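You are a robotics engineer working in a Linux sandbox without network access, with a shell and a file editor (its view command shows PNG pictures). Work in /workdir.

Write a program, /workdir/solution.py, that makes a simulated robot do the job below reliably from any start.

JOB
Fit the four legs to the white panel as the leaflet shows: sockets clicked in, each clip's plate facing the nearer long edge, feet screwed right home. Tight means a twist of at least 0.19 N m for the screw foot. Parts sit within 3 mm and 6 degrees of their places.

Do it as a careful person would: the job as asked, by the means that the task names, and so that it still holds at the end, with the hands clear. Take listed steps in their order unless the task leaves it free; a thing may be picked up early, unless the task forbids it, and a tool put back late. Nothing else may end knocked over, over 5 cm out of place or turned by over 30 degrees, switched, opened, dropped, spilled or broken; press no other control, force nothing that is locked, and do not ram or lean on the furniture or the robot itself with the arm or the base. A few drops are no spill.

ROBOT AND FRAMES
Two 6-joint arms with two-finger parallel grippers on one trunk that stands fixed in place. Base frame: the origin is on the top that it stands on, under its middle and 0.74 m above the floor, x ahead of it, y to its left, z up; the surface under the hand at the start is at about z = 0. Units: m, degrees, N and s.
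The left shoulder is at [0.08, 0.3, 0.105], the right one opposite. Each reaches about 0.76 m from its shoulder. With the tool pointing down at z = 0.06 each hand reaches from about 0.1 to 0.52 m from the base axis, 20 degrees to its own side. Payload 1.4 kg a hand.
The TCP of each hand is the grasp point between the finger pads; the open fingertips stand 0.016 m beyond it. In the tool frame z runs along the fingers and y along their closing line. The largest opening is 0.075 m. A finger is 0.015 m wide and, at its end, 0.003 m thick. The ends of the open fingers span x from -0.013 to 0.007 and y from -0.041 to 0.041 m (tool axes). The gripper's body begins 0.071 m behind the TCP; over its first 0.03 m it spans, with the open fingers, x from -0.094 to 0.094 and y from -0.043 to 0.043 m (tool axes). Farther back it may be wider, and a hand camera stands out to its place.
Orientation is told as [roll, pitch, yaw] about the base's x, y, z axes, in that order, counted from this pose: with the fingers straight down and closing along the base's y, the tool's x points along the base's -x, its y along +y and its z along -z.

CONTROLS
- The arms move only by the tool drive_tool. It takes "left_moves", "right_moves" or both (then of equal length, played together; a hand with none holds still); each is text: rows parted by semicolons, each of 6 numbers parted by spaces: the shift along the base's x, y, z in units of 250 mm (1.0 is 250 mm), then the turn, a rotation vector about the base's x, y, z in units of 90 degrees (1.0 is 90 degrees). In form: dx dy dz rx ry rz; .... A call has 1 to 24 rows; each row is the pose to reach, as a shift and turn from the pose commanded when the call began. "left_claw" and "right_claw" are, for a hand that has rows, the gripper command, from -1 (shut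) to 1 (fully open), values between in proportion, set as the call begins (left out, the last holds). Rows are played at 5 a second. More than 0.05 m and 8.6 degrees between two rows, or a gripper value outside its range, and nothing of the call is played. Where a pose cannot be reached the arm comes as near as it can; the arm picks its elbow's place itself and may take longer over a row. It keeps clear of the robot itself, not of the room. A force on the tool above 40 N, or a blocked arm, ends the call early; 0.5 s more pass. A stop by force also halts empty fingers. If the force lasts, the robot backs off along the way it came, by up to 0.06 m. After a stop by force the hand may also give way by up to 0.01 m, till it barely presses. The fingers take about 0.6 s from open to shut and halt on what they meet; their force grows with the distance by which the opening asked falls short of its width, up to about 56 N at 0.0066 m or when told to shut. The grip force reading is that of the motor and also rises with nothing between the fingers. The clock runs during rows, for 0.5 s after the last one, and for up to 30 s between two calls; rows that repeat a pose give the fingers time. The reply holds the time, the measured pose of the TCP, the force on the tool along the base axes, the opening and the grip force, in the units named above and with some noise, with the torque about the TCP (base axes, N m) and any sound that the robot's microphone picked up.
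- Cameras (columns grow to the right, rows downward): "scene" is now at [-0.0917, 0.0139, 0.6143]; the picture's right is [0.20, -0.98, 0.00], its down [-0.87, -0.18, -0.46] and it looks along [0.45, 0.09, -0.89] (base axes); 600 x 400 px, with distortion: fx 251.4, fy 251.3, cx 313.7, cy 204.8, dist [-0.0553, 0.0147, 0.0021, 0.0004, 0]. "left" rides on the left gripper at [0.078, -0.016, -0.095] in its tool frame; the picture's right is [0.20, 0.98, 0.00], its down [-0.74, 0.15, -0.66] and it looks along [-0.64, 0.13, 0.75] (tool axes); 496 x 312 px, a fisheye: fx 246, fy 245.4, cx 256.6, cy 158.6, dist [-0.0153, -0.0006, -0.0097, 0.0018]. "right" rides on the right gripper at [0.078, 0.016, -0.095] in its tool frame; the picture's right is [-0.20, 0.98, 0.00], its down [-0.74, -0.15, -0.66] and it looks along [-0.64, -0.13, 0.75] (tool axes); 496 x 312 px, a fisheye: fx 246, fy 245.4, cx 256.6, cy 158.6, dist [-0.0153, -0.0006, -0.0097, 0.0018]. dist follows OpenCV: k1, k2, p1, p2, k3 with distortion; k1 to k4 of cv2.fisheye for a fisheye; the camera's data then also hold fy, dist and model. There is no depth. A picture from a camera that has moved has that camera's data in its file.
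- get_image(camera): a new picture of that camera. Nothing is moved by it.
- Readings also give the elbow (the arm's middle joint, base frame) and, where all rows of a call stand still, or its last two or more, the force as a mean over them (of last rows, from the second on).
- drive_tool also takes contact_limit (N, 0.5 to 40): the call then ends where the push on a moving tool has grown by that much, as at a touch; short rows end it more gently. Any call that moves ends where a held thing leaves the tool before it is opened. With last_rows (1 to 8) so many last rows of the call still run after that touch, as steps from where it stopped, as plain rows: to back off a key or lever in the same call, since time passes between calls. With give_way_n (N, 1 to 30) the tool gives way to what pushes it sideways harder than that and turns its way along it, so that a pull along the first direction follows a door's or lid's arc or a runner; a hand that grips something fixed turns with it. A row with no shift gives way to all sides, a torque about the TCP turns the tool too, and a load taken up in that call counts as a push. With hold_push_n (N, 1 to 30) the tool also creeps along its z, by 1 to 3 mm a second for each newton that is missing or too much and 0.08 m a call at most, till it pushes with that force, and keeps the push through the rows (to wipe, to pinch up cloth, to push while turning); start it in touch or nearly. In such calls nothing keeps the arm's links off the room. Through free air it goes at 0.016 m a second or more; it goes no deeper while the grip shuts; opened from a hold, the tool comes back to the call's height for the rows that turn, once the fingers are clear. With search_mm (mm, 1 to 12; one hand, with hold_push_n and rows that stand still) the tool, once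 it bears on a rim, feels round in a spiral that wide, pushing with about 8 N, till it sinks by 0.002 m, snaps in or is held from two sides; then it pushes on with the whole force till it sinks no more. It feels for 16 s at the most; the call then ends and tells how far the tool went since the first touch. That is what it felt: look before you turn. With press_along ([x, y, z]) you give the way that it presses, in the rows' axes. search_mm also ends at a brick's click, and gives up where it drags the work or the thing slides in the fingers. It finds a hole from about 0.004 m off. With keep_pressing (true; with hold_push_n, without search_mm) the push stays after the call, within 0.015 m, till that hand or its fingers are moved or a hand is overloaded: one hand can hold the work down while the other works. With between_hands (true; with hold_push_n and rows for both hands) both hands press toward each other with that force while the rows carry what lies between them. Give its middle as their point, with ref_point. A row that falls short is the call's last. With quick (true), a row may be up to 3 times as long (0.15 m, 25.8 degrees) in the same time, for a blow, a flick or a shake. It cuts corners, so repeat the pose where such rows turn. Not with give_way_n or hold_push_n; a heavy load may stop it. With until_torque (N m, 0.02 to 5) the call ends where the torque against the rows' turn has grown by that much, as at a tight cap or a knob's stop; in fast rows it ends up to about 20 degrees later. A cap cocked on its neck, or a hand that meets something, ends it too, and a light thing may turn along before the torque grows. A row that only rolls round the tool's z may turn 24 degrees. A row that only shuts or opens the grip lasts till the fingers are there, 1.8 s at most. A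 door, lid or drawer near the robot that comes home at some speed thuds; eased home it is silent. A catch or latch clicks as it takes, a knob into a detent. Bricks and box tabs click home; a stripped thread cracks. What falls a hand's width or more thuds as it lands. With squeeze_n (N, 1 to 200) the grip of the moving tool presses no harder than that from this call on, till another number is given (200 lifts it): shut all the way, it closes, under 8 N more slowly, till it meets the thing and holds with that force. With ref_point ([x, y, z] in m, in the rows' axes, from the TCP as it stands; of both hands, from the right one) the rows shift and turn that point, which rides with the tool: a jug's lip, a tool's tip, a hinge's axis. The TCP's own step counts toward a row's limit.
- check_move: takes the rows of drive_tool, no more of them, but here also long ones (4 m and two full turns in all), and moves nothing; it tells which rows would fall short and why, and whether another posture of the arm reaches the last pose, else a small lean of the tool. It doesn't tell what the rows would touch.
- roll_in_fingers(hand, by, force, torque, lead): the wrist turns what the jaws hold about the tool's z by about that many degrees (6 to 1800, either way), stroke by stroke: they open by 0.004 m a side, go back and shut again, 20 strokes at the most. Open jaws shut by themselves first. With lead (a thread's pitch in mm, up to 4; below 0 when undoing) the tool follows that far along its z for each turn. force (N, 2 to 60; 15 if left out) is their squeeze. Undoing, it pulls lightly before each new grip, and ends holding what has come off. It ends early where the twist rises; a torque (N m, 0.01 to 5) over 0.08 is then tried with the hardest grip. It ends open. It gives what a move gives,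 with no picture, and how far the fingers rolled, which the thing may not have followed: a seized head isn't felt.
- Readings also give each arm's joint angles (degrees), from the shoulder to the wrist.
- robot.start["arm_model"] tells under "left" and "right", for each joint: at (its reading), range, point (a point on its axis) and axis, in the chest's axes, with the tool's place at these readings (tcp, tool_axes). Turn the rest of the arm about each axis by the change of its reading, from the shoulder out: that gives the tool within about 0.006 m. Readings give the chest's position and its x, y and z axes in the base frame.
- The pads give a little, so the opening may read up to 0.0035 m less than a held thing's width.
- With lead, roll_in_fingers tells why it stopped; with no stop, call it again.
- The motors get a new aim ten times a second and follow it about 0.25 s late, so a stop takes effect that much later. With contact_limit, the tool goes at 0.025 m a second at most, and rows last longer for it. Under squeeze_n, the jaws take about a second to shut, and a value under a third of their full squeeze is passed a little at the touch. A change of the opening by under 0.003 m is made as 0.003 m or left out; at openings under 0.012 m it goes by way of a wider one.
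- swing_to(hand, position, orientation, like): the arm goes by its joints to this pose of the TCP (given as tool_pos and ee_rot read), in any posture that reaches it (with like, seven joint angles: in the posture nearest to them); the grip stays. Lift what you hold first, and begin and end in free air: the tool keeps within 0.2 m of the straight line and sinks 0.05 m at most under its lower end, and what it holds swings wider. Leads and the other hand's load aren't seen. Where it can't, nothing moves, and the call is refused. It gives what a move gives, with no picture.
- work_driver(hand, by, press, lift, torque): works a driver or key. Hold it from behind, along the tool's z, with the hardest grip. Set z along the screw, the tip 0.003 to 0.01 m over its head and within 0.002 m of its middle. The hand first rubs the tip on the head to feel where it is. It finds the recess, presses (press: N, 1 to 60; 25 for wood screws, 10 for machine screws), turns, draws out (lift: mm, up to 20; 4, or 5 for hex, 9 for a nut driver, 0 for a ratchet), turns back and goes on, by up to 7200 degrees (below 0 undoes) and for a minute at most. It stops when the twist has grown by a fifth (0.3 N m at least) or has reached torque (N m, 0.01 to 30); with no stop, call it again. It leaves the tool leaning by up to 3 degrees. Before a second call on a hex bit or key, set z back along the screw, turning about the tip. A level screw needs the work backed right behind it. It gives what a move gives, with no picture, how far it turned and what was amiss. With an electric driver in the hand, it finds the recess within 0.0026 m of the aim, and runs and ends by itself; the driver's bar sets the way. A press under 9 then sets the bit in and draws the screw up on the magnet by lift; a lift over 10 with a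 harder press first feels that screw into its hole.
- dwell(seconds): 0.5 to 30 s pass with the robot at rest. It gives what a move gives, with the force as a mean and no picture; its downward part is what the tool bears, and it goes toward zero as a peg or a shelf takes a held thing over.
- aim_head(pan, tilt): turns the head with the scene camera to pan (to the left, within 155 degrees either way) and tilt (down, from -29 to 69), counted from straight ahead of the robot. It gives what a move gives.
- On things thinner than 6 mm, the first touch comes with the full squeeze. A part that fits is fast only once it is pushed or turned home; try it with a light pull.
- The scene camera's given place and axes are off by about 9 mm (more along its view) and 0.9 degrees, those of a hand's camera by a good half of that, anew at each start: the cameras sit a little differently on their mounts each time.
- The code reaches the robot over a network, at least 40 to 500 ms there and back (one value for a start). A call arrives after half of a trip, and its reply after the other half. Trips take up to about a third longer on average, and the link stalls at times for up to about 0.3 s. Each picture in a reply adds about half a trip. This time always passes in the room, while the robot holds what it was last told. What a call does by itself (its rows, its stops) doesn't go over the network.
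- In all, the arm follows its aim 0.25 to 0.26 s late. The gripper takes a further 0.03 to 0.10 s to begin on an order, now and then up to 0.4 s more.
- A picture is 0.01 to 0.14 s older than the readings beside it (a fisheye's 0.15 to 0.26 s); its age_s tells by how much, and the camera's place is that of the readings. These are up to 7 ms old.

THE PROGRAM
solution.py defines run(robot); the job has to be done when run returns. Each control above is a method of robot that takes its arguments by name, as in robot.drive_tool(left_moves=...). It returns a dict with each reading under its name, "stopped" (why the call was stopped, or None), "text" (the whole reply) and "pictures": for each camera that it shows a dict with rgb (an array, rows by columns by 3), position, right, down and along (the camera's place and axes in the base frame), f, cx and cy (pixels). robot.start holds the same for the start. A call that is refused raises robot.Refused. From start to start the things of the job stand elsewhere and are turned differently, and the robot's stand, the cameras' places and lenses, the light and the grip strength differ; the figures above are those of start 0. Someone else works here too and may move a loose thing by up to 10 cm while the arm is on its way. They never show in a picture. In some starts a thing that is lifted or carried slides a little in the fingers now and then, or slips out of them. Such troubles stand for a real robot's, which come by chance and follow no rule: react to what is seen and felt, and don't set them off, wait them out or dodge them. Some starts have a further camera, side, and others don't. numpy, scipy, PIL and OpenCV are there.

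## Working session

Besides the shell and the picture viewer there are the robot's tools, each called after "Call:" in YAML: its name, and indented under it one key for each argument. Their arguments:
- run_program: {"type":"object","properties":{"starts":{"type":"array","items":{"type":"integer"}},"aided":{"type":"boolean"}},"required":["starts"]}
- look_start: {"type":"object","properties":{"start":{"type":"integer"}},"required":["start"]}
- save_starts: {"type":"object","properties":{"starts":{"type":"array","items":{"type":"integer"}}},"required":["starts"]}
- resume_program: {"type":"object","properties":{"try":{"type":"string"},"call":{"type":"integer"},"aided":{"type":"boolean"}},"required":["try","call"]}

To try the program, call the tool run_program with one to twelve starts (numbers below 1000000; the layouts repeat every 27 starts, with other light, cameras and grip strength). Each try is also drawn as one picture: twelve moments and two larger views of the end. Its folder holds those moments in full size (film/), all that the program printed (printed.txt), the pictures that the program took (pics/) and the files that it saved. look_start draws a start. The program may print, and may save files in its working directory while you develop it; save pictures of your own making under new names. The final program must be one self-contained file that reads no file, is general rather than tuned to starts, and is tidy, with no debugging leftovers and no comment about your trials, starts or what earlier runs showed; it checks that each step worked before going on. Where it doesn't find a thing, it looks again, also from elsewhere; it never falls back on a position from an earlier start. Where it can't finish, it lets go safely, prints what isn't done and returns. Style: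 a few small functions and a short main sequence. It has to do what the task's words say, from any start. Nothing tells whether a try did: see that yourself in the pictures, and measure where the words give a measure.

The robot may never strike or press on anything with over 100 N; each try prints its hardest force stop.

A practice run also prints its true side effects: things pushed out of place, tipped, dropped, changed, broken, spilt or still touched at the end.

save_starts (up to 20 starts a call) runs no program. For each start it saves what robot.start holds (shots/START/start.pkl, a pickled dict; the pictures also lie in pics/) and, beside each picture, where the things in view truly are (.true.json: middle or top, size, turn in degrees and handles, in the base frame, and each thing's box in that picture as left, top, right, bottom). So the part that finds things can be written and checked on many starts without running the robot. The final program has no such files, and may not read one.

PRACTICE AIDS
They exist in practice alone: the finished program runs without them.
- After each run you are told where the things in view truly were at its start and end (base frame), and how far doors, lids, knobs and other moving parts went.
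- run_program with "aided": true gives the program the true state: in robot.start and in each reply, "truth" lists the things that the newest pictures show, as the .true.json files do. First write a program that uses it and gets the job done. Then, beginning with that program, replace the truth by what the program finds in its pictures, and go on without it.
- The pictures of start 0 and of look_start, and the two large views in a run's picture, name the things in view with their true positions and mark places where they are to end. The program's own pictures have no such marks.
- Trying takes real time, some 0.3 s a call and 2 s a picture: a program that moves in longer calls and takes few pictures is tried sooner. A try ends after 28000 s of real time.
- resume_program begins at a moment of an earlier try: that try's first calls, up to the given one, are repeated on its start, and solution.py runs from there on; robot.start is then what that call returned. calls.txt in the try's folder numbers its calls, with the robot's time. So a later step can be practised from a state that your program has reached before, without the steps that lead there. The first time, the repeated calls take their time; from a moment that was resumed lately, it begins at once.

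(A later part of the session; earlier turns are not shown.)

```bash
cd /workdir/src_062; cat h_survey.py i_bench.py j_plan.py 
```

```text
# ---------------------------------------------------------------- surveying the table

TABLE = (MAP[..., 0] > -0.08) & (MAP[..., 0] < 0.56) & (MAP[..., 1] > -0.56) & (MAP[..., 1] < 0.86)


def colours(view, z):
    """Maps of the cells at height z that the view shows as wood, as black, as grey and as white."""
    rgb, seen = from_above(view, z)
    blue, red = (rgb[..., BLUE] + 4) / (rgb[..., RED] + 4), rgb[..., RED]
    blue = blue / np.percentile(blue[seen & TABLE], 25)
    red = red / np.median(red[seen & TABLE & (blue < 1.15)])
    black = red < 0.42 + 0.6 * np.clip(blue - 1, 0, 0.3)
    wood = ~black & (blue < 1.25)
    grey = ~black & (blue > 1.55) & (red < 1.1)
    return np.float32([wood, black, grey, ~wood & ~black & ~grey]) * seen


def oblong(half, middle=(0, 0), yaw=0):
    """How far the cells of a filter lie outside an oblong."""
    cells = np.c_[lattice(*[np.arange(-65, 66) * CELL] * 2), np.zeros(131 ** 2)]
    return (abs(apply(turn(z=-yaw), cells)[:, :2] - middle) - half).max(1).reshape(131, 131)


def find_leaflet(views, panel):
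    """The leaning leaflet as obstacles, found by its lower edge."""
    wood, *others = sum(colours(view, 0) for view in views)
    paper = (sum(others) - wood) / (sum(others) + wood + 1)
    paper[gaps(map_points(0.01), panel_blocks(panel)).reshape(paper.shape) < 0] = 0
    fits = []
    for yaw in range(-30, 31, 2):
        beyond = oblong((0.02, 0.21), (0.02, 0), yaw)
        inside, around = beyond < 0, (beyond > 0) & (oblong((0.03, 0.25), (0, 0), yaw) < 0)
        score = cv2.filter2D(paper, -1, inside / inside.sum() - around / around.sum(), borderType=cv2.BORDER_CONSTANT)
        score[MAP[..., 0] < panel[0, 3] + PANEL_HALF[0]] = 0
        fits.append((score.max(), yaw, *MAP.reshape(-1, 2)[score.argmax()]))
    score, yaw, x, y = max(fits)
    DEBUG('leaflet', score, yaw, place(shift(x, y) @ turn(z=yaw) @ shift(0.0965)))
    if score < 0.5:
        raise Failed('the leaflet is not to be seen')
    return [block(*place(shift(x, y) @ turn(z=yaw) @ shift(0.15 + z / 2))[:2], z + 0.055, 0.155, 0.215, yaw=yaw)
            for z in np.arange(0, 0.25, 0.055)]


def panel_blocks(panel):
    yaw = yaw_of(panel)
    clamps = apply(panel, [[0, side * (PANEL_HALF[1] + 0.014), 0] for side in (-1, 1)])
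    return [block(*place(panel), *PANEL_HALF, yaw=yaw)] + [block(x, y, *size, yaw=yaw) for x, y, _ in clamps
                                                           for size in ((0.024, 0.013, 0.026), (0.031, 0.008, 0.008))]


def peaks(share, least, open_cells):
    """The places where a map has its highest values."""
    share = share * open_cells
    tops = (share == ndimage.maximum_filter(share, 13)) & (share > least)
    return MAP[tops][np.argsort(-share[tops])]


def best_views(views, point):
    """The three views that show most of a point's surroundings from nearest."""
    def worth(view):
        return view.shows(view.project(circle(0.025) + point)).mean() ** 2 / norm(place(view.pose) - point)

    return sorted(views, key=worth)[-3:]


def likely_parts(views, fixed):
    """Parts fitted to the black and the grey patches that lie clear of the fixed things, each with its score."""
    open_cells = TABLE & (gaps(map_points(0.01), fixed + STANDS).reshape(TABLE.shape) > 0.008)
    wood, black, grey, white = sum(colours(view, 0.035) for view in views)
    sites = [(kind, [*spot, z]) for kind, z in (('tube', 0.048), ('tube', 0.02), ('socket', 0.028), ('foot', 0.02)) for spot in
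             peaks(cv2.GaussianBlur(black / (black + 2 * wood + white + 0.5), (0, 0), 2), 0.4, open_cells)]
    for z in 0.01, 0.01 + RACK_TOP:
        wood, black, grey, white = sum(colours(view, z + 0.003) for view in views)
        sites += [('clip', [*spot, z]) for spot in
                  peaks(cv2.GaussianBlur(grey / (grey + black + wood + white + 0.5), (0, 0), 4), 0.1, open_cells)]
    fits = [(kind, *find_part(best_views(views, middle), kind, middle, 0.02 if kind == 'clip' else 0.012)) for kind, middle in sites]
    return [(Part(kind, pose), score) for kind, pose, score in fits if score > LEAST_SCORE[kind]]


def loose_parts(views, fixed, wanted):
    """Shares the wanted kinds out among the things that the views show, since some kinds look much alike."""
    things = {}
    for part, score in sorted(likely_parts(views, fixed), key=lambda fit: -fit[1]):
        thing = next((other for other in things if gaps(part.middle * [1, 1, 0] + [0, 0, 0.015], other.blocks()) < 0.01), part)
        things.setdefault(thing, {}).setdefault(part.kind, (part, score))
    fits = [[thing.get(kind, (None, 0)) for kind in wanted] for thing in things.values()]
    scores = np.reshape([score for row in fits for _, score in row], (len(fits), len(wanted)))
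    for r, c in zip(*linear_sum_assignment(-scores)):  # DEBUG
        if fits[r][c][0]: DEBUG('site', wanted[c], fits[r][c][1], {k: round(float(v[1]), 2) for k, v in list(things.values())[r].items()}, TRUE(fits[r][c][0]))  # DEBUG
    return [fits[row][column][0] for row, column in zip(*linear_sum_assignment(-scores)) if scores[row, column]]


# ---------------------------------------------------------------- what is known of the table

UNSEEN = [block(0.3, 0.1, 0.1, 1, 1), block(0.8, 0.1, 0.28, 0.33, 0.45)]  # room for things not yet looked at
NEAR_LOOK, FAR_LOOK, PARKED = np.array([[0, -20, 100, 84, 0, 90], [0, 0, 85, 70, 0, -90], [50, -20, 100, 80, 0, 0]])
SWEEPS = {'left': (range(-85, 141, 25), range(100, -51, -25)), 'right': (range(-70, 81, 25), range(50, -51, -25))}


def mirrored(arm, joints):
    """A posture of the left arm, for either arm."""
    return joints * [arm.sign, 1, 1, 1, arm.sign, arm.sign]


class Bench:
    """The arms and the things around them. While one arm works, the other is parked."""

    def __init__(self, robot):
        self.robot = robot
        self.arms = [Arm(robot, side) for side in SHOULDERS]
        self.panel, self.fixed, self.surveys = None, UNSEEN, 0
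        self.loose, self.legs, self.finished = [], [{} for _ in HOLES], []
        self.vacated = {kind: [] for kind in KINDS}  # where parts stood upright before they were taken
        self.shunned = []  # the camera's places at grasps that went wrong
        self.thread_left = [THREAD for _ in HOLES]  # degrees until each foot is down; None once it is tight

    def hole(self, leg):
        """The pose of a leg's hole, with x toward the nearer long edge."""
        return self.panel @ shift(*HOLES[leg]) @ turn(z=180 * (HOLES[leg, 0] < 0))

    def parts(self, but=None):
        return [part for parts in [self.loose, *map(dict.values, self.legs)] for part in parts if part is not but]

    def lacking(self, kind):
        return [leg for leg, parts in enumerate(self.legs) if kind not in parts]

    def blocks(self, arm, but=None):
        other_arm = block(0.1, -0.38 * arm.sign, 0.6, 0.05, 0.1, 0.08)
        return self.fixed + [other_arm] + [each for part in self.parts(but) for each in part.blocks()]

    def travel(self, arm, goal):
        load = None if arm.held is None else arm.held.balls()
        if not arm.follow(plan_way(arm, goal, self.blocks(arm) + [RACKS], load)):
            raise Failed('the %s arm was stopped on its way' % arm.side)

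    def park(self, but=None):
        for arm in self.arms:
            if arm is not but and abs(arm.aim - mirrored(arm, PARKED)).max() > 1:
                self.travel(arm, mirrored(arm, PARKED))

    def views_from(self, arm, postures):
        self.park(but=arm)
        arm.grip(OPEN)
        views = []
        for joints in postures:
            self.travel(arm, joints)
            views.append(arm.look())
        return views

    def calibrate(self):
        """Finds the panel and calibrates both arms on it."""
        for arm in self.arms:
            arm.follow([arm.joints + [0, -15, 15, -10, 0, 0]])
        self.park()
        random = np.random.default_rng(1)
        for pan, tilt in (15, 58), (0, 50), (35, 62), (15, 45):
            rough = find_panel(head_view(self.robot, pan, tilt))
            if rough is not None:
                views = {arm: self.views_from(arm, calibration_postures(arm, rough, self.blocks(arm), arm.look(), random))
                         for arm in self.arms}
                self.panel = calibrate(views, rough)
            if self.panel is not None:
                return
        raise Failed('the panel is not to be found')

    def survey(self):
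        """Looks over the whole table for the loose parts, each time from other places."""
        views, aside = [], self.surveys * 10 % 25
        self.surveys += 1
        for arm in self.arms:
            postures = np.array([mirrored(arm, look + [swing - aside, 0, 0, 0, 0, 0])
                                 for look, swings in zip((NEAR_LOOK, FAR_LOOK), SWEEPS[arm.side]) for swing in swings])
            views += self.views_from(arm, postures[clearance(arm, postures, self.blocks(arm)) > 0.02])
        SURVEYED(self, views)
        if self.fixed is UNSEEN:
            self.fixed = panel_blocks(self.panel) + find_leaflet(views, self.panel)
        self.loose = loose_parts(views, self.fixed, [kind for kind in KINDS for _ in self.lacking(kind)])
        DEBUG('survey', *['%s %s' % (part.kind, TRUE(part)) for part in self.loose], sep='\n   ')


# ---------------------------------------------------------------- choosing what to move

KINDS = ('socket', 'tube', 'clip', 'foot')
SEAT = {'socket': -0.0125, 'tube': 0.005, 'clip': 0.0275, 'foot': 0.0865}  # a part's lower end over the panel
ENTRY = {'socket': 0.0125, 'tube': 0.0225, 'clip': 0.0725, 'foot': 0.0135}  # how far it slides to get there
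CLIP_LEAD = 7  # screwing the foot home turns the clip back by about so many degrees
OVER = 0.035
PUSH = 33
RING_WIDTH = 0.008  # of the fingers, when they are to fit into a clip's ring but not through its gap
BETWEEN_ARMS = lattice([0.11, 0.13], np.arange(-0.14, 0.15, 0.02), [0])


def seat_of(bench, kind, leg):
    return bench.hole(leg) @ shift(z=SEAT[kind]) @ turn(z=CLIP_LEAD)


def seat_risks(bench, arm, kind, leg):
    return grasp_risks(arm, kind, seat_of(bench, kind, leg), bench.blocks(arm), ENTRY[kind] + OVER, 0, PUSH * DOWN * (kind == 'socket'))


def eye_before(arm, tool):
    return place(backed(tool, BACK) @ arm.mount)


def pick_risks(bench, arm, part):
    """The risk of each grasp of a loose part. The camera should see it, and not from where a grasp went wrong."""
    blocks, eyes = bench.blocks(arm, part), eye_before(arm, part.pose @ grasps(part.kind))
    sight = gaps(np.linspace(np.broadcast_to(part.middle, eyes.shape), eyes, 8)[1:], blocks).min(0)
    risk = grasp_risks(arm, part.kind, part.pose, blocks) + 3 * np.clip(1 - sight / 0.015, 0, 1)
    return risk + sum(4 * np.exp(-(norm(eyes - eye) / 0.05) ** 2) for eye in bench.shunned)


def room_at(places, blocks):
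    """How far places on the table lie from what stands on it, up to 7 cm."""
    return gaps(places + [0, 0, 0.2], [[x, y, 1, *rest] for x, y, _, *rest in blocks]).clip(None, 0.07)


def free_spots(bench, kind):
    """Poses at which a part can be set down to be grasped anew."""
    spots, blocks = [], bench.blocks(bench.arms[0])
    for places, most in (BETWEEN_ARMS, 3), (np.reshape(bench.vacated[kind], (-1, 3)), 6):
        for spot in places[np.argsort(abs(places[:, 1]) / 10 - room_at(places, blocks))]:
            if len(spots) < most and room_at(spot, blocks) > 0.04 and all(norm(spot - other) > 0.05 for other in spots):
                spots.append(spot)
    return [shift(*spot) @ turn(z=yaw) for spot in spots for yaw in (range(0, 360, 30) if kind == 'clip' else [0])]


def next_move(bench, kind):
    """The safest way to get a part to a leg that lacks it: the arm, the part, the risks of putting it down,
    and either the leg or a spot where it has to be set down on the way. None where there is no way."""
    parts = [part for part in bench.loose if part.kind == kind]
    picks = {(arm, part): pick_risks(bench, arm, part) for arm in bench.arms for part in parts}
    seats = [(arm, leg, seat_risks(bench, arm, kind, leg)) for arm in bench.arms for leg in bench.lacking(kind)]
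    moves = [(paired(kind, picks[arm, part], put).min(), arm, part, put, leg, None) for arm, leg, put in seats for part in parts]
    if all(move[0] > 5 for move in moves):
        for spot in free_spots(bench, kind):
            there = {arm: grasp_risks(arm, kind, spot, bench.blocks(arm)) for arm in bench.arms}
            onward = 3 + min(paired(kind, there[arm], put).min() for arm, _, put in seats)
            moves += [(paired(kind, pick, there[arm]).min() + onward, arm, part, there[arm], None, spot)
                      for (arm, part), pick in picks.items()]
    risk, *move = min(moves, key=lambda move: move[0], default=[np.inf])
    if risk < np.inf: DEBUG('move', kind, 'leg', move[3], 'risk', risk, move[0].side, move[1].middle, 'direct' if move[4] is None else place(move[4]))  # DEBUG
    return move if risk < np.inf else None


def best_drag(bench, clip):
    """The arm, the fingers' pose in the ring and the slide that best bring a clip to where it can be grasped."""
    in_ring = grasps('clip')[abs(LEANS - 5) <= 15].reshape(-1, 4, 4)
    tools, drags = clip.pose @ in_ring, []
    blocks = {arm: bench.blocks(arm, clip) for arm in bench.arms}
    for slide in circle(0.04, count=12):
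        room = room_at(place(clip.pose) + [slide / 2, slide], blocks[bench.arms[0]] + STANDS)
        after = min(grasp_risks(arm, 'clip', shift(*slide) @ clip.pose, blocks[arm]).min() for arm in bench.arms)
        for arm in bench.arms * int(room.min() > 0.022):
            way = [tools, backed(tools, BACK), shift(*slide) @ tools, shift(*slide + [0, 0, LIFT]) @ tools]
            risk = risks(arm, way, blocks[arm], RING_WIDTH) + min(after, 15) - room.sum() / 0.005
            drags.append((risk.min(), arm, in_ring[risk.argmin()], slide))
    risk, *drag = min(drags, key=lambda drag: drag[0], default=[np.inf])
    if risk == np.inf:
        raise Failed('a clip is out of reach')
    DEBUG('drag', risk, drag[0].side, drag[2], drag[0].readings_for(clip.pose @ drag[1]).round())
    return drag
```

```bash
cd /workdir/src_062; cat k_carry.py l_fit.py
```

```text
# ---------------------------------------------------------------- picking up and putting down

def best_grasp(bench, arm, part, put, stay):
    """The tool's pose for a grasp that also suits putting the part down; stay favours the hand's present turn."""
    tools = (part.pose @ grasps(part.kind)).reshape(-1, 4, 4)
    risk = paired(part.kind, pick_risks(bench, arm, part), put).ravel()
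    risk += stay * norm(turn_between(arm.tool, tools))
    if risk.min() == np.inf:
        raise Failed('a %s cannot be grasped' % part.kind)
    DEBUG('  grasp lean', LEANS[risk.argmin() // len(SPINS)], 'risk', risk.min(), arm.readings_for(tools[risk.argmin()]).round())
    return tools[risk.argmin()]


@contextlib.contextmanager
def trying_grasp(bench, arm, tool):
    """A grasp at which something goes wrong is shunned from then on."""
    bench.shunned.append(eye_before(arm, tool))
    yield
    bench.shunned.pop()


def find_again(views, part, last_seen):
    """A part's pose in close views. It is taken to lie as surveyed unless they clearly show otherwise."""
    kind = part.kind
    pose, score = refine(views, kind, part.pose, [0.002] * 3 + loose_turns(kind, part.pose), (3, 2))
    pose, score = best([(pose, score + 0.07), find_part(views, kind, part.middle), find_part(views, kind, last_seen, 0.005)])
    DEBUG('  look', score, TRUE(Part(kind, pose), True))
    if score < LEAST_SCORE[kind]:
        KEEP('lost', views, part)
        raise Failed('a %s is no longer where it was' % kind)
    return pose


def home_in(bench, arm, part, put):
    """Nears a part in stages, finding it anew at each; gives the tool's pose for the grasp."""
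    tool, surveyed, views = best_grasp(bench, arm, part, put, 0), copy.copy(part), []
    for back in BACK, 0.04, 0.03:
        with trying_grasp(bench, arm, tool):
            bench.travel(arm, arm.readings_for(backed(tool, back)))
            views.append(arm.look())
            for other in bench.parts(but=part):
                other.hide_in(views[-1])
            part.pose = find_again(views, surveyed, part.middle)
        tool = best_grasp(bench, arm, part, put, 0.05 * len(views))
    KEEP('pick', views, part)
    return tool


def holds(arm, kind):
    return abs(arm.width - GRIP_WIDTH[kind]) < 0.004


def squared(pose):
    """A part's pose in the tool's frame, once the pads have brought its axis midway between them."""
    pose = turn(*np.degrees(np.cross(pose[:3, 2], pose[:3, 2] * [1, 0, 1]))) @ pose
    return shift(y=-pose[1, 3]) @ pose


def close_on(bench, arm, kind, tool):
    """Slides the open fingers round a part and shuts them. A rack that they meet is remembered."""
    if not (arm.slide_to(backed(tool, 0.03)) and arm.slide_to(tool, 0.01)):
        x, y, z = min(apply(arm.tool, finger_balls(arm.width)[:, :3]), key=lambda point: point[2])
        if abs(z - RACK_TOP) < 0.007:
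            bench.fixed.append(block(x, y, RACK_TOP, radius=0.008))
        DEBUG('  met', x, y, z, arm.force)
        raise Failed('the fingers met something at a %s' % kind)
    arm.settle(tool, 0.001)
    before = MM(place(arm.tool) - place(tool))  # DEBUG
    arm.grip(0, 25 if kind == 'clip' else 200)
    DEBUG('  shut', before, MM(place(arm.tool) - place(tool)), MM(arm.width))
    if not holds(arm, kind):
        raise Failed('the fingers missed a %s' % kind)


def pick(bench, arm, part, put):
    bench.park(but=arm)
    arm.grip(opening(part.kind))
    tool = home_in(bench, arm, part, put)
    with trying_grasp(bench, arm, tool):
        close_on(bench, arm, part.kind, tool)
    bench.loose.remove(part)
    if part.pose[2, 2] > np.cos(np.radians(4)):
        bench.vacated[part.kind].append(place(part.pose))
    arm.held = Part(part.kind, squared(inv(arm.tool) @ part.pose), part.pose)
    arm.slide_to(shift(z=LIFT) @ arm.tool, 0.016)
    look_at_load(arm)


def find_load(view, tool, held):
    """The pose of a held part, which may have slid or swung between the pads."""
    kind, steps = held.kind, np.linspace(-0.008, 0.008, 17)
    slides, guesses = lattice(steps, [0], steps) @ tool[:3, :3].T, []
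    for swing in range(-9, 10, 3):
        pose = tool @ shift(z=0.008) @ turn(y=swing) @ shift(z=-0.008) @ held.pose
        scores = contrast([view], kind, pose, slides, 1) - 0.02 * (norm(slides) / 0.005) ** 2 - 0.01 * (swing / 5) ** 2
        guesses.append((scores.max(), shift(*slides[scores.argmax()]) @ pose))
    poses = [tool @ held.pose] + [pose for _, pose in sorted(guesses, key=lambda guess: -guess[0])[:3]]
    kept, *moved = (refine([view], kind, pose, [0.002] * 3 + [2, 2, 2 * (kind == 'clip')], (2, 2, 1.5)) for pose in poses)
    DEBUG('  fits', kept[1], best(moved)[1])
    return (best(moved) if best(moved)[1] > kept[1] + 0.06 else kept)[0]


def look_at_load(arm):
    """Finds how the held part sits in the fingers; gives the view with that part ruled out."""
    kind = arm.held.kind
    view = arm.look(whole=kind == 'clip')
    if not holds(arm, kind):
        raise Failed('a %s slipped from the fingers' % kind)
    view.mingled = [kind]
    pose = find_load(view, arm.tool, arm.held)
    DEBUG('  load', MM(place(inv(view.tool) @ pose) - place(arm.held.pose)), turn_between(arm.held.pose, inv(view.tool) @ pose).round(1), MM(arm.width), TRUE(Part(kind, pose), True))
    KEEP('load', [view], Part(kind, view.tool @ arm.held.pose))
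    arm.held.pose = inv(arm.tool) @ pose
    arm.hide_in(view)
    Part(kind, pose).hide_in(view)
    return view


def carry_over(bench, arm, targets, height, force=NO_FORCE):
    """Carries the held part to a height over the handiest of some poses; gives that pose, spun as suits the arm."""
    kind = arm.held.kind
    poses = np.concatenate([target @ turn(z=SPINS[:1] if kind == 'clip' else SPINS) for target in targets])
    tools = poses @ inv(arm.held.pose)
    risk = risks(arm, [tools, shift(z=height) @ tools], bench.blocks(arm), opening(kind), force, slack=2)
    goal = arm.readings_for(shift(z=height) @ tools[risk.argmin()])
    DEBUG('  carry risk', risk.min(), goal.round())
    if risk.min() == np.inf:
        raise Failed('a %s cannot be put down as it is held' % kind)
    bench.travel(arm, goal)
    return poses[risk.argmin()]


def let_go(arm, lift):
    """Opens the fingers and lifts the hand; gives the part as it was left."""
    arm.push(0)
    part = Part(arm.held.kind, arm.tool @ arm.held.pose)
    arm.grip(opening(part.kind))
    arm.held, tool = None, arm.tool
    arm.slide_to(shift(z=0.012) @ tool, 0.007)
    arm.slide_to(shift(z=lift) @ tool, 0.02)
    return part


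def set_down(bench, arm, spots):
    spot = carry_over(bench, arm, spots, LIFT)
    look_at_load(arm)
    tool = spot @ inv(arm.held.pose)
    if arm.slide_to(shift(z=0.008) @ tool):
        arm.slide_to(shift(z=-0.004) @ tool, 0.003)
    DEBUG('  down', MM(place(arm.tool) - place(tool)), arm.force)
    if place(arm.tool)[2] - place(tool)[2] > 0.012:
        bench.fixed.append(block(*place(spot)[:2], RACK_TOP, radius=0.008))
        raise Failed('a %s cannot be set down' % arm.held.kind)
    bench.loose.append(let_go(arm, LIFT))


def drag_free(bench, clip):
    """Draws a clip that lies too near something away from it, with the fingertips in its ring."""
    arm, in_ring, slide = best_drag(bench, clip)
    bench.park(but=arm)
    arm.grip(RING_WIDTH)
    bench.travel(arm, arm.readings_for(backed(clip.pose @ in_ring, BACK)))
    tool = find_again([arm.look()], clip, clip.middle) @ in_ring
    if arm.slide_to(backed(tool, 0.03)) and arm.slide_to(tool, 0.006) and not arm.slide_to(shift(*slide) @ tool, 0.008):
        bench.fixed.append(block(*(place(arm.tool) + slide)[:2], RACK_TOP, radius=0.008))
    DEBUG('  dragged', MM(place(arm.tool) - place(tool)), arm.force)
    arm.slide_to(shift(*-slide / 8 + [0, 0, LIFT]) @ arm.tool)


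# ---------------------------------------------------------------- fitting a part

UNDER = {'tube': 'socket', 'clip': 'tube', 'foot': 'tube'}
CAPTURE = {'socket': 0.0012, 'tube': 0.0013, 'clip': 0.0007, 'foot': 0.0016}  # how far off a part still goes in
SPOTS = lattice(*[np.linspace(-0.009, 0.009, 61)] * 2, [0])


def find_fitted(views, parts, kind, freedom, moves=(np.eye(4),)):
    """Refines the pose of one of a leg's parts from some moves of it, with the parts that hide it ruled out."""
    views = [copy.copy(view) for view in views]
    for view in views:
        view.free, view.mingled = view.free.copy(), ['clip']
        for other in parts.values():
            if other.kind != kind and (other.kind, kind) not in (('socket', 'clip'), ('tube', 'foot')):
                other.hide_in(view, 0.025 * (kind == 'clip' and other.kind == 'tube'))
    return best(refine(views, kind, parts[kind].pose @ move, freedom) for move in moves)


def mouth_shift(bench, view, kind, leg):
    """How far from its expected place the view shows what the part goes into."""
    if kind == 'socket':
        expected, mouth = bench.panel, HOLES[leg]
        pose, score = refine([view], 'panel', expected, [0.002] * 3 + [0.4] * 3)
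    else:
        expected, mouth = bench.hole(leg) @ shift(z=SEAT[UNDER[kind]]), [0, 0, HEIGHT[UNDER[kind]]]
        pose, score = find_fitted([view], bench.legs[leg], UNDER[kind], [0.0015] * 3 + [0.5 if kind == 'tube' else 1.5] * 2 + [0])
        DEBUG('  under', TRUE(Part(UNDER[kind], pose), True))
    DEBUG('  mouth', score, MM((apply(pose, [mouth]) - apply(expected, [mouth]))[0]))
    return (apply(pose, [mouth]) - apply(expected, [mouth]))[0] * (score > 0.25)


def held_end(arm):
    return place(arm.tool @ arm.held.pose)


def click_in(arm, mouth):
    """Presses the socket down harder and harder, unless it stands on the rim; tells whether it clicked home."""
    clicks = arm.clicks
    for force in 10, 18, 24, 30, PUSH, PUSH + 3:
        pushed = arm.push(force)
        DEBUG('    push', force, MM(held_end(arm) - mouth), arm.force)
        if arm.clicks > clicks or not pushed or force > 10 and held_end(arm)[2] > mouth[2] - 0.002:
            break
    arm.push(force / 2)
    arm.push(3)
    return arm.clicks > clicks


def hop(arm, mouth, hover):
    """Lowers the held part from just above a mouth; tells whether it went in."""
    tool = mouth @ inv(arm.held.pose)
    arm.slide_to(shift(z=hover) @ tool, 0.008)
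    arm.settle(shift(z=hover) @ tool, 0.0006, 3)
    if arm.held.kind != 'socket':
        return arm.slide_to(shift(z=-min(ENTRY[arm.held.kind] - 0.0035, 0.016)) @ tool, 0.003)
    arm.slide_to(shift(z=-0.005) @ tool, 0.003)
    return click_in(arm, place(mouth))


def lift_off(arm):
    """Lifts the held part a little and shakes it, so that a tube on which it has jammed drops back into its socket."""
    arm.push(0)
    tool = shift(z=0.012) @ arm.tool
    for x, y in (0, 0), (0.007, 0), (-0.007, 0), (0, 0.007), (0, -0.007), (0, 0):
        arm.slide_to(shift(x, y) @ tool, 0.015)


def feel_in(bench, arm, leg, seat):
    """Gets the held part past the mouth. Where it lands on the rim, it is tried at the spot that is then the
    likeliest, with a new look now and then. Gives the seat as it was felt."""
    kind, untried = arm.held.kind, np.ones(len(SPOTS))
    mouth = shift(z=ENTRY[kind]) @ seat
    for _ in range(8):
        seen, hover = mouth_shift(bench, look_at_load(arm), kind, leg), 0.005
        for _ in range(4):
            odds = untried / (1 + (norm((SPOTS - seen)[:, :2]) / 0.002) ** 2) ** 2
            spot = SPOTS[ndimage.gaussian_filter(odds.reshape(61, 61), 2.5).argmax()] + seen * [0, 0, 1]
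            went, landed = hop(arm, shift(*spot) @ mouth, hover), held_end(arm) - place(mouth)
            DEBUG('   hop', MM(spot)[:2], went, MM(landed), arm.force)
            if went:
                return shift(*landed[:2], seen[2]) @ seat
            for tried, weight in (landed, 0.9), (spot, 0.4):
                untried *= 1 - weight * np.exp(-(norm((SPOTS - tried)[:, :2]) / CAPTURE[kind]) ** 4)
            if landed[2] < seen[2] - 0.006:
                break
            hover = np.clip(landed[2] - seen[2] + 0.0035, 0.002, 0.012)
            arm.push(0)
        lift_off(arm)
        arm.slide_to(shift(z=OVER) @ mouth @ inv(arm.held.pose))
        untried **= 0.75
    raise Failed('a %s does not go into its place' % kind)


def lower(arm, tool):
    """Slides the held part down to its seat, easing off where it binds; gives the distance that is left."""
    for _ in range(3):
        if arm.slide_to(shift(z=0.003) @ tool, 0.008):
            arm.slide_to(shift(z=-0.003) @ tool, 0.003)
            break
        DEBUG('  binds', MM(place(arm.tool) - place(tool)), arm.force)
        arm.push(0)
        tool = shift(*(place(arm.tool) - place(tool))[:2]) @ tool
    DEBUG('  seated', MM(place(arm.tool) - place(tool)), arm.force)
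    return place(arm.tool)[2] - place(tool)[2]


def fit(bench, arm, leg):
    """Puts the held part onto a leg, and checks that it stays there."""
    kind = arm.held.kind
    seat = carry_over(bench, arm, [seat_of(bench, kind, leg)], ENTRY[kind] + OVER, PUSH * DOWN * (kind == 'socket'))
    tool = feel_in(bench, arm, leg, seat) @ inv(arm.held.pose)
    short = 0 if kind == 'socket' else lower(arm, tool)
    if short > 0.005 and kind != 'clip':  # a clip that is let go slides down the rest of its tube
        lift_off(arm)
        raise Failed('a %s sticks on the way to its place' % kind)
    let_go(arm, ENTRY[kind] + OVER - short)
    parts = dict(bench.legs[leg], **{kind: Part(kind, seat)})
    if kind != 'clip':  # a clip shows better from the side, when its foot is screwed in
        view = arm.look()
        pose, score = find_fitted([view], parts, kind, [0.0015] * 3 + [1, 1, 0], shift(*lattice(*[[-0.004, 0, 0.004]] * 2).T))
        DEBUG('  fitted', score, MM(place(pose) - place(seat)), turn_between(seat, pose).round(1), TRUE(Part(kind, pose), True))
        KEEP('fitted%d' % leg, [view], parts[kind])
        if score < 0.38:
            raise Failed('a %s has not stayed in its place' % kind)
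    bench.legs[leg] = parts


def add_part(bench, kind):
    """Gets a part to a leg, setting it down on the way where one grasp will not do."""
    for _ in range(3):
        move = next_move(bench, kind)
        if move is None:
            break
        arm, part, put, leg, spot = move
        pick(bench, arm, part, put)
        if spot is None:
            return fit(bench, arm, leg)
        set_down(bench, arm, [spot])
    clips = [part for part in bench.loose if part.kind == kind == 'clip']
    if clips:
        drag_free(bench, clips[bench.surveys % len(clips)])
    raise Failed('no %s can be got to its place' % kind)
```

```bash
cd /workdir/src_062; cat m_screw.py y_main.py z_debug.py
```

```text
# ---------------------------------------------------------------- screwing a foot home

HOME = 0.0775  # the lower end of a foot that is home, over the panel
THREAD = 1150  # degrees that run a foot down, with some to spare
TIGHT = 0.19 + 0.03  # as the wrist feels it, with its own friction
WAYS = 0, -30, 30, -60, 60, -90, 90  # to wedge a tube, counted from the clip's plate


class Twister:
    """A hand at a leg's foot. The tube stands loose in its socket, and only friction keeps it from turning along:
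    pressing down is enough to run the foot in, and for the last twist the tube is also tipped and wedged over, best
    toward the clip's plate. Tipped away from the plate, it takes the clip along."""

    def __init__(self, bench, leg):
        self.hole, self.parts = bench.hole(leg), bench.legs[leg]
        self.angle = self.give = self.tilt = self.way = self.wedge = 0
        self.arm, self.half, self.wedging_way, self.grasp, self.above = self.choose_grasp(bench)

    def choose_grasp(self, bench):
        """The arm, half of its stroke, the way to wedge the tube, the grasp and the pose from which it is reached."""
        def risks_over(half, tilt=0, way=0, lift=0, force=NO_FORCE):
            risk = grasp_risks(arm, 'foot', self.foot(0, tilt, way), blocks, lift, 0, (self.hole @ turn(z=way))[:3, :3] @ force)
            return [ndimage.maximum_filter1d(risk, 2 * k + 1, mode='wrap') for k in half]

        entry = np.searchsorted(LEANS, np.maximum(LEANS, 15))  # an upright hand cannot rise far near the shoulder
        choices = []
        for arm in bench.arms:
            blocks = bench.blocks(arm, self.parts['foot'])
            always = np.maximum(risks_over([0], lift=0.035)[0][entry], *risks_over([2], 6, 180, force=10 * DOWN))
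            turning = risks_over(range(7), force=18 * DOWN)
            for way in WAYS:
                wedging, = risks_over([2], 6, way, force=[9.5, 0, -36])
                for half in 3, 4, 5, 6:
                    risk = np.max([always, wedging, turning[half]], 0) + 24 / half + abs(way) / 30
                    choices.append((risk.min(), arm, 10 * half, way, *np.unravel_index(risk.argmin(), risk.shape)))
        risk, arm, half, way, lean, spin = min(choices, key=lambda choice: choice[0])
        if risk == np.inf:
            raise Failed('a foot cannot be turned')
        DEBUG('screw', 'risk', risk - 240 / half, arm.side, 'half', half, 'way', way, 'lean', LEANS[lean], arm.readings_for(self.foot(0) @ grasps('foot')[lean, spin]).round())
        return arm, half, way, grasps('foot')[lean, spin], shift(z=0.035) @ self.foot(0) @ grasps('foot')[entry[lean], spin]

    def foot(self, angles, tilt=0, way=0):
        """The foot's pose, with the tube tipped over its lower edge some way round from the nearer long edge."""
        edge = turn(z=way) @ shift(0.016, 0, SEAT['tube'])
        return self.hole @ edge @ turn(y=tilt) @ inv(edge) @ shift(z=HOME - 0.0015) @ turn(z=angles)

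    def go(self, end, push=0, step=0.04):
        """Turns the hand about the leg, pressing on the foot."""
        feet = self.foot(np.linspace(self.angle, end, 2 + int(abs(end - self.angle) / 10))[1:], self.tilt, self.way)
        joints, caps, self.angle = self.arm.readings_for(feet @ self.grasp), place(feet @ shift(z=0.031)), end
        push = min(push, 1 / strain(self.arm.lead(joints, caps, DOWN)).max())
        force, moment = [[self.wedge, 0, -push], [0, 0.02 * self.wedge, 0]] @ (self.hole @ turn(z=self.way))[:3, :3].T
        if not self.arm.follow(joints + self.give + self.arm.lead(joints, caps, force, moment), step):
            raise Failed('the hand was stopped while it turned a foot')

    def twist(self):
        """The twist that the hand feels about the foot."""
        cap = place(self.arm.tool @ inv(self.grasp) @ shift(z=0.031))
        return (self.arm.torque + np.cross(place(self.arm.tool) - cap, self.arm.force))[2]

    def take(self, angle, push):
        """Grips the foot with the hand turned by an angle, and presses on it."""
        self.go(angle)
        self.arm.settle(self.foot(angle) @ self.grasp, 0.0015, 2)
        self.arm.grip(0)
        if not holds(self.arm, 'foot'):
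            raise Failed('the fingers missed a foot')
        self.go(angle, push, 0.015)

    def tip(self, push, tilt, way, wedge=0):
        self.give = self.arm.joints - self.arm.readings_for(self.foot(self.angle) @ self.grasp)
        self.tilt, self.way, self.wedge = tilt, way, wedge
        self.go(self.angle, push, 0.005)

    def release(self):
        """Lets go; a leg that was tipped is first pressed straight into the panel again."""
        if self.tilt:
            self.tilt = self.wedge = 0
            self.go(self.angle, PUSH, 0.01)
            DEBUG('   pressed', self.arm.force)
        self.give = 0
        self.go(self.angle, 2, 0.015)
        self.arm.grip(opening('foot'))

    def run_down(self):
        """One stroke; gives the degrees that the foot went."""
        self.take(self.half, 18)
        self.go(-self.half, 18)
        DEBUG('   stroke', self.twist(), self.arm.force, MM(place(self.arm.tool) - place(self.foot(self.angle) @ self.grasp)))
        self.release()
        return 2 * self.half - 7

    def tighten(self):
        """One stroke against the thread's end, in long steps, as the tube would creep along with short ones.
        Gives the twist that the foot stood."""
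        push, twists = PUSH, []
        self.take(22, 26)
        before = LEG(self, True)  # DEBUG
        self.tip(push, 6, self.wedging_way, 9.5)
        for angle in 20, 17, 4, -9, -22:
            push = np.clip(push + 0.6 * (PUSH - norm(self.arm.force)), 25, 42)
            self.go(angle, push)
            twists.append(self.twist())
        DEBUG('   tighten', before[-3:], push, (self.arm.aim - self.arm.joints).round(1), np.mean(twists[-3:]), np.round(twists, 2), self.arm.force, MM(place(self.arm.tool) - place(self.foot(self.angle, 6, self.way) @ self.grasp)), LEG(self, True))
        self.release()
        return np.mean(twists[-3:])

    def find_clip(self):
        """Looks from both sides how far the clip's plate faces askew."""
        views = []
        for angle in sorted([-self.half, self.half], key=lambda angle: abs(angle - self.angle)):
            self.go(angle)
            views.append(self.arm.look())
        pose, score = find_fitted(views, self.parts, 'clip', [0.0015] * 3 + [1, 1, 6], turn(z=range(-24, 13, 6)))
        if score < 0.36:
            pose, score = find_fitted(views, self.parts, 'clip', [0.0015] * 3 + [1, 1, 6], turn(z=range(-177, 180, 6)))
        DEBUG('  clip', score, yaw_of(inv(self.hole) @ pose), MM(place(pose) - place(self.parts['clip'].pose)), LEG(self))
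        KEEP('clip', views, Part('clip', pose))
        if score < 0.25:
            raise Failed('a clip is not to be seen on its leg')
        return yaw_of(inv(self.hole) @ pose)

    def straighten_clip(self):
        """Turns the clip toward the edge, tipping the tube farther while it does not follow; gives what is left."""
        askew, tilt = self.find_clip(), 5.5
        for _ in range(8):
            if abs(askew) < 2.5:
                break
            before, start = askew, np.clip(askew / 2, -20, 20)
            self.take(start, 8.5)
            self.tip(10, tilt, askew + 180)
            self.go(-start, 10)
            DEBUG('   turn', start, tilt, self.twist(), self.arm.force, LEG(self, True))
            self.release()
            askew = self.find_clip()
            tilt = min(tilt + 0.4 * ((before - askew) / start < 0.8), 7.1)
        return askew


def screw_home(bench, leg):
    """Runs a foot down, tightens it, and turns the clip to face the edge."""
    hand = Twister(bench, leg)
    arm = hand.arm
    bench.park(but=arm)
    arm.grip(opening('foot'))
    bench.travel(arm, arm.readings_for(hand.above))
    if not arm.slide_to(hand.foot(0) @ hand.grasp):
        raise Failed('the fingers met something at a foot')
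    twists = []
    while bench.thread_left[leg] is not None:
        if len(twists) == 6:
            raise Failed('a foot does not come tight')
        while bench.thread_left[leg] > 0:
            bench.thread_left[leg] -= hand.run_down()
        twists.append(hand.tighten())
        bench.thread_left[leg] = None if sum(twist > TIGHT for twist in twists) == 2 else 200 * (twists[-1] < 0.1)
    hand.parts['foot'].pose = hand.hole @ shift(z=HOME)
    askew = hand.straighten_clip()
    hand.go(0)
    arm.slide_to(hand.above)
    if abs(askew) > 4.5:
        raise Failed('a clip stays askew')
    bench.finished.append(leg)


# ---------------------------------------------------------------- the job

TRIES = 9


def free_hands(bench):
    """After a mishap: lifts the hands, and sets down what they hold."""
    for arm in bench.arms:
        if arm.held and holds(arm, arm.held.kind):
            arm.push(0)
            kind, ends = arm.held.kind, held_end(arm) - apply(bench.panel, HOLES)
            on_leg = norm(ends[:, :2]).min() < 0.03
            arm.slide_to(shift(z=max(SEAT[kind] + ENTRY[kind] + OVER - ends[0, 2], 0) if on_leg else 0.01) @ arm.tool)
            set_down(bench, arm, free_spots(bench, kind) + [arm.held.origin])
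        elif abs(arm.aim - mirrored(arm, PARKED)).max() > 1:
            arm.follow([arm.joints], 0.01)
            arm.grip(min(arm.width + 0.018, OPEN) if arm.width < 0.048 else OPEN)
            arm.held = None
            arm.slide_to(shift(z=0.03) @ arm.tool)


def attempt(bench, step, *what):
    """Does a step; where it goes wrong, the table is looked over and it is begun anew."""
    for tries in range(TRIES):
        try:
            if tries or bench.fixed is UNSEEN:
                free_hands(bench)
                bench.survey()
                CHECK(bench)
            return step(bench, *what)
        except (Failed, bench.robot.Refused) as trouble:
            DEBUG('FAILED', trouble)
            if tries == TRIES - 1:
                raise


def build_legs(bench):
    for kind in KINDS:
        while bench.lacking(kind):
            attempt(bench, add_part, kind)
            CHECK(bench)
            for leg, parts in enumerate(bench.legs):
                if 'foot' in parts and leg not in bench.finished:
                    attempt(bench, screw_home, leg)
                    CHECK(bench)


def give_up(bench, trouble):
    print('Not finished: %s.' % trouble)
    for leg, parts in enumerate(bench.legs):
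        if leg not in bench.finished:
            print('Leg %d lacks:' % (leg + 1), ', '.join([kind for kind in KINDS if kind not in parts] + ['screwing home']))
    with contextlib.suppress(Failed, bench.robot.Refused):
        free_hands(bench)
        bench.park()


def run(robot):
    robot = Spy(robot)  # DEBUG
    bench = Bench(robot)
    try:
        bench.calibrate()
        build_legs(bench)
        bench.park()
        print('All four legs are fitted.')
    except (Failed, robot.Refused) as trouble:
        give_up(bench, trouble)


import pickle, time
np.set_printoptions(precision=4, suppress=True, linewidth=200)
_LOG = []; SPY = []
KIND = {'leg socket': 'socket', 'leg tube': 'tube', 'plinth clip': 'clip', 'screw foot': 'foot'}
def DEBUG(*a, sep=' '):
    if not _LOG: _LOG.append(open('log.txt', 'w'))
    _LOG[0].write(('%d ' % SPY[0].calls if SPY else '') + sep.join(('%.4g' % x if isinstance(x, (float, np.floating)) else str(x)) for x in a) + '\n'); _LOG[0].flush()
def DUMP(name, thing):
    pickle.dump(thing, open(name + '.pkl', 'wb'))
def slim(v): return dict(v.__dict__, rgb=None, free=None)
class Spy:
    """counts calls and keeps the newest truth"""
    def __init__(s, robot): s.r = robot; s.start = robot.start; s.Refused = robot.Refused; s.truth = []; s.last = []; s.calls = 0; s.pics = 0; s.note(robot.start); SPY[:] = [s]
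    def note(s, r):
        for t in r.get('truth') or []:
            s.truth = [u for u in s.truth if not (u['name'] == t['name'] and norm(np.subtract(u['centre'], t['centre'])) < 0.03)] + [t]
        s.last = r.get('truth') or s.last
    def __getattr__(s, k):
        def f(**a):
            if s.calls > 3600: raise RuntimeError('too many calls')
            s.calls += 1; r = getattr(s.r, k)(**a); s.note(r)
            heard = [l for l in r['text'].split('\n') if l.startswith('heard')]
            heard += [l[:150] for l in r['text'].split('\n') if 'out of reach' in l]
            if r['stopped'] or heard: DEBUG('!!', k, r['stopped'] or '', *heard)
            return r
        return f
_TR = []
def TRACE(arm, rows):
    if not _TR: _TR.append(open('trace.txt', 'w'))
    _TR[0].write(' '.join('%.4f' % v for v in [SPY[0].calls, arm.sign, rows, bool(arm.reply['stopped']), arm.width, *arm.aim, *arm.joints, *arm.force, *arm.torque, *place(arm.tool)]) + '\n'); _TR[0].flush()
def MM(x): return np.round(np.asarray(x) * 1000, 1)
def TRUE(part, newest=False):
    c = place(part.pose @ shift(0.0065 * (part.kind == 'clip'), 0, HEIGHT[part.kind] / 2)); tilt = np.degrees(np.arccos(min(1, part.pose[2, 2])))
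    out = '%s tilt %.0f' % (c.round(3), tilt) + (' yaw %.1f' % yaw_of(part.pose) if part.kind == 'clip' else '')
    ts = [t for t in (SPY[0].last if newest else SPY[0].truth) if t['name'] in KIND and (not newest or KIND[t['name']] == part.kind)] if SPY else []
    if not ts: return out
    t = min(ts, key=lambda t: norm(t['centre'] - c) + 0.03 * (KIND[t['name']] != part.kind))
    return out + ' | %s off %s tilt %d yaw %d' % (KIND[t['name']] if KIND[t['name']] != part.kind else 'ok', MM(c - t['centre']).round().astype(int), t['tilt'], (t['yaw'] + (90 if part.kind == 'clip' else 180)) % 360 - 180 + (0 if part.kind != 'clip' else 0) if part.kind != 'clip' else (t['yaw'] + 90) % 360 - 180)
def state_of(bench):
    return dict({k: v for k, v in bench.__dict__.items() if k not in ('robot', 'arms', 'loose', 'legs')}, loose=[(p.kind, p.pose) for p in bench.loose], legs=[{k: p.pose for k, p in leg.items()} for leg in bench.legs],
                arms=[{k: v for k, v in a.__dict__.items() if k not in ('robot', 'reply', 'held')} for a in bench.arms], calls=SPY[0].calls if SPY else 0)
def SURVEYED(bench, views): DUMP('survey_%d' % SPY[0].calls, dict(state_of(bench), views=[slim(v) for v in views], truth=SPY[0].truth))
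def CHECK(bench):
    bench.arms[0].drive([bench.arms[0].aim]); DEBUG('CHECKPOINT'); DUMP('state_%d' % SPY[0].calls, state_of(bench))
SHOTS = []
def KEEP(tag, views, part):
    SHOTS.append(dict(tag=tag, call=SPY[0].calls, views=[slim(v) for v in views], kind=part.kind, pose=part.pose, truth=SPY[0].last)); DUMP('shot_%d_%s' % (SPY[0].calls, tag), SHOTS.pop())
def restore(bench, st):
    bench.__dict__.update({k: v for k, v in st.items() if k not in ('arms', 'loose', 'legs', 'calls', 'views', 'truth')})
    bench.loose = [Part(*p) for p in st['loose']]; bench.legs = [{k: Part(k, p) for k, p in leg.items()} for leg in st['legs']]
    for a, d in zip(bench.arms, st['arms']): a.__dict__.update(d)
    if SPY: SPY[0].calls = st['calls']
    return bench
def LEG(hand, snap=False):
    if snap and SPY[0].last: SPY[0].get_image(camera=hand.arm.side)
    out = {}
    for t in SPY[0].last:
        if t['name'] in KIND and norm((t['centre'] - place(hand.hole))[:2]) < 0.03: out[KIND[t['name']]] = t
    s = ' '.join('%s %.0f/%d' % (k[0], (t['yaw'] + 270 * (k == 'clip') - yaw_of(hand.hole) * (k == 'clip') + 180) % 360 - 180, t['tilt']) for k, t in sorted(out.items()))
    if 'foot' in out and 'tube' in out: s += ' z %.3f rel %d' % (out['foot']['centre'][2], (out['foot']['yaw'] - out['tube']['yaw']) % 360)
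    return s
```

```bash
cd /workdir; diff -r src_062 src_lying; rm -r src; cp -r src_062 src; python -m pyflakes --version; python -m pycodestyle --version; python -m flake8 --version; python --version
```

```text
diff -r src_062/f_parts.py src_lying/f_parts.py
11a12
> END_OVER_END = shift(z=HEIGHT['tube']) @ turn(x=180)
diff -r src_062/g_grasp.py src_lying/g_grasp.py
5c5
< LEANS = np.arange(-45, 66, 5)
---
> LEANS = np.r_[-305:-230:10, -125:-65:10, -65:70:5, 75:130:10, 235:310:10]  # the large ones are for a lying tube
42,44c42,45
<     """Poses of the tool in a part's frame, by lean and by spin about its axis."""
<     leans, spins = LEANS[:, None], SPINS[None]
<     deeper = np.where(kind == 'tube', 0.01, 0.) + 0 * leans
---
>     """Poses of the tool in a part's frame, by lean and by spin about its axis. Leans past a half turn take the part
>     by its lower end."""
>     leans, deeper = LEANS[:, None], 0.01 * (kind == 'tube')
>     height = np.where(abs(leans) < 180, TIP_HEIGHT[kind] + deeper, deeper)
46c47
<     return turn(z=spins) @ shift(z=TIP_HEIGHT[kind] + deeper) @ turn(y=-leans) @ FINGERS_DOWN @ on_axis
---
>     return turn(z=SPINS) @ shift(z=height) @ turn(y=-leans) @ FINGERS_DOWN @ on_axis
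78d78
<     tools = pose @ grasps(kind)
80,81c80,81
<     risk = np.full(tools.shape[:2], np.inf)
<     tools = tools[:, aside <= 20]
---
>     usable = (aside <= 20) & ((abs(LEANS[:, None] - 10) <= 55) | (kind == 'tube'))
>     tools, risk = (pose @ grasps(kind))[usable], np.full(usable.shape, np.inf)
83c83
<     risk[:, aside <= 20] = risks(arm, way, blocks, opening(kind), force)
---
>     risk[usable] = risks(arm, way, blocks, opening(kind), force)
86c86
<     return risk + (aside / 25) ** 2 + ((LEANS[:, None] - 15) / 35) ** 2 + (dip.clip(0) / 0.006) ** 2
---
>     return risk + (aside / 25) ** 2 + ((LEANS[:, None].clip(-70, 100) - 15) / 35) ** 2 + (dip.clip(0) / 0.006) ** 2
diff -r src_062/h_survey.py src_lying/h_survey.py
79a80,101
> def mottled(views, pose):
>     """How much less plain than a closed one the lower end of a lying tube looks."""
>     disc, total = np.vstack([circle(radius, count=12) for radius in (0.004, 0.008, 0.012)]), 0
>     for view in views:
>         eye = place(inv(pose) @ view.pose)
>         facing = -eye[2] / norm(eye)
>         if facing > 0.3 and norm(eye) < 0.6 and view.shows(view.project(apply(pose, disc))).all():
>             seen = refine([view], 'tube', pose, [0.003] * 3 + [2, 2, 0], (3, 2))[0]
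>             blue = sample(view.rgb[..., BLUE], view.project(apply(seen, disc)))
>             total += facing * (blue.std() / (blue.mean() + 5) - 0.45 * facing)
>     return total
> 
> 
> def right_way_round(views, part):
>     """The part; if it is a lying tube, with its open end taken as its top."""
>     if part.kind == 'tube' and part.pose[2, 2] < 0.5:
>         pose = find_part(best_views(views, part.middle), 'tube', part.middle)[0]
>         DEBUG('ends', mottled(views, pose), mottled(views, pose @ END_OVER_END), pose[:3, 2].round(2))
>         part.pose = min(pose, pose @ END_OVER_END, key=lambda pose: mottled(views, pose))
>     return part
> 
> 
90c112,113
<     return [fits[row][column][0] for row, column in zip(*linear_sum_assignment(-scores)) if scores[row, column]]
---
>     return [right_way_round(views, fits[row][column][0])
>             for row, column in zip(*linear_sum_assignment(-scores)) if scores[row, column]]
diff -r src_062/j_plan.py src_lying/j_plan.py
18c18,20
<     return grasp_risks(arm, kind, seat_of(bench, kind, leg), bench.blocks(arm), ENTRY[kind] + OVER, 0, PUSH * DOWN * (kind == 'socket'))
---
>     risk = grasp_risks(arm, kind, seat_of(bench, kind, leg), bench.blocks(arm), ENTRY[kind] + OVER, 0, PUSH * DOWN * (kind == 'socket'))
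>     blind = (abs(LEANS) > 50) & (kind == 'tube')  # the camera would not see the socket
>     return np.where(blind[:, None], np.inf, risk)
47a50,57
> def lying_spots(bench):
>     """Poses at which a tube can be laid down, so that it can then be stood up."""
>     blocks = bench.blocks(bench.arms[0]) + STANDS
>     poses = [spot @ shift(z=0.016) @ turn(z=yaw) @ turn(y=90) @ shift(z=-0.048)
>              for spot in free_spots(bench, 'tube') for yaw in range(0, 360, 30)]
>     return [pose for pose in poses if room_at(apply(pose, [[0, 0, 0], [0, 0, 0.095]]), blocks).min() > 0.03]
> 
> 
51,56c61,65
<     parts = [part for part in bench.loose if part.kind == kind]
<     picks = {(arm, part): pick_risks(bench, arm, part) for arm in bench.arms for part in parts}
<     seats = [(arm, leg, seat_risks(bench, arm, kind, leg)) for arm in bench.arms for leg in bench.lacking(kind)]
<     moves = [(paired(kind, picks[arm, part], put).min(), arm, part, put, leg, None) for arm, leg, put in seats for part in parts]
<     if all(move[0] > 5 for move in moves):
<         for spot in free_spots(bench, kind):
---
>     picks = [(arm, part, pick_risks(bench, arm, part)) for arm in bench.arms for part in bench.loose if part.kind == kind]
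>     puts = [(arm, seat_risks(bench, arm, kind, leg), leg, None) for arm in bench.arms for leg in bench.lacking(kind)]
>     for spots, enough in ([], 5), (free_spots(bench, kind), 25), (lying_spots(bench) * (kind == 'tube'), 0):
>         later = list(puts)
>         for spot in spots:
58,62c67,74
<             onward = 3 + min(paired(kind, there[arm], put).min() for arm, _, put in seats)
<             moves += [(paired(kind, pick, there[arm]).min() + onward, arm, part, there[arm], None, spot)
<                       for (arm, part), pick in picks.items()]
<     risk, *move = min(moves, key=lambda move: move[0], default=[np.inf])
<     if risk < np.inf: DEBUG('move', kind, 'leg', move[3], 'risk', risk, move[0].side, move[1].middle, 'direct' if move[4] is None else place(move[4]))  # DEBUG
---
>             onward = 3 + min(paired(kind, there[arm], put).min() for arm, put, *_ in later)
>             puts += [(arm, there[arm] + onward, None, spot) for arm in bench.arms]
>         moves = [(paired(kind, pick, put).min(), arm, part, put, *where)
>                  for arm, part, pick in picks for putting, put, *where in puts if putting is arm]
>         risk, *move = min(moves, key=lambda move: move[0], default=[np.inf])
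>         if risk < enough:
>             break
>     if risk < np.inf: DEBUG('move', kind, 'leg', move[3], 'risk', risk, move[0].side, move[1].middle, 'direct' if move[4] is None else (place(move[4]), move[4][:3, 2].round(1)))  # DEBUG
diff -r src_062/k_carry.py src_lying/k_carry.py
31c31
<     return pose
---
>     return pose @ END_OVER_END if kind == 'tube' and pose[:3, 2] @ part.pose[:3, 2] < 0 else pose
diff -r src_062/l_fit.py src_lying/l_fit.py
130c130
<     for _ in range(3):
---
>     for _ in range(4):
Python 3.13.15
python3.13: No module named pyflakes
python3.13: No module named pycodestyle
python3.13: No module named flake8
```

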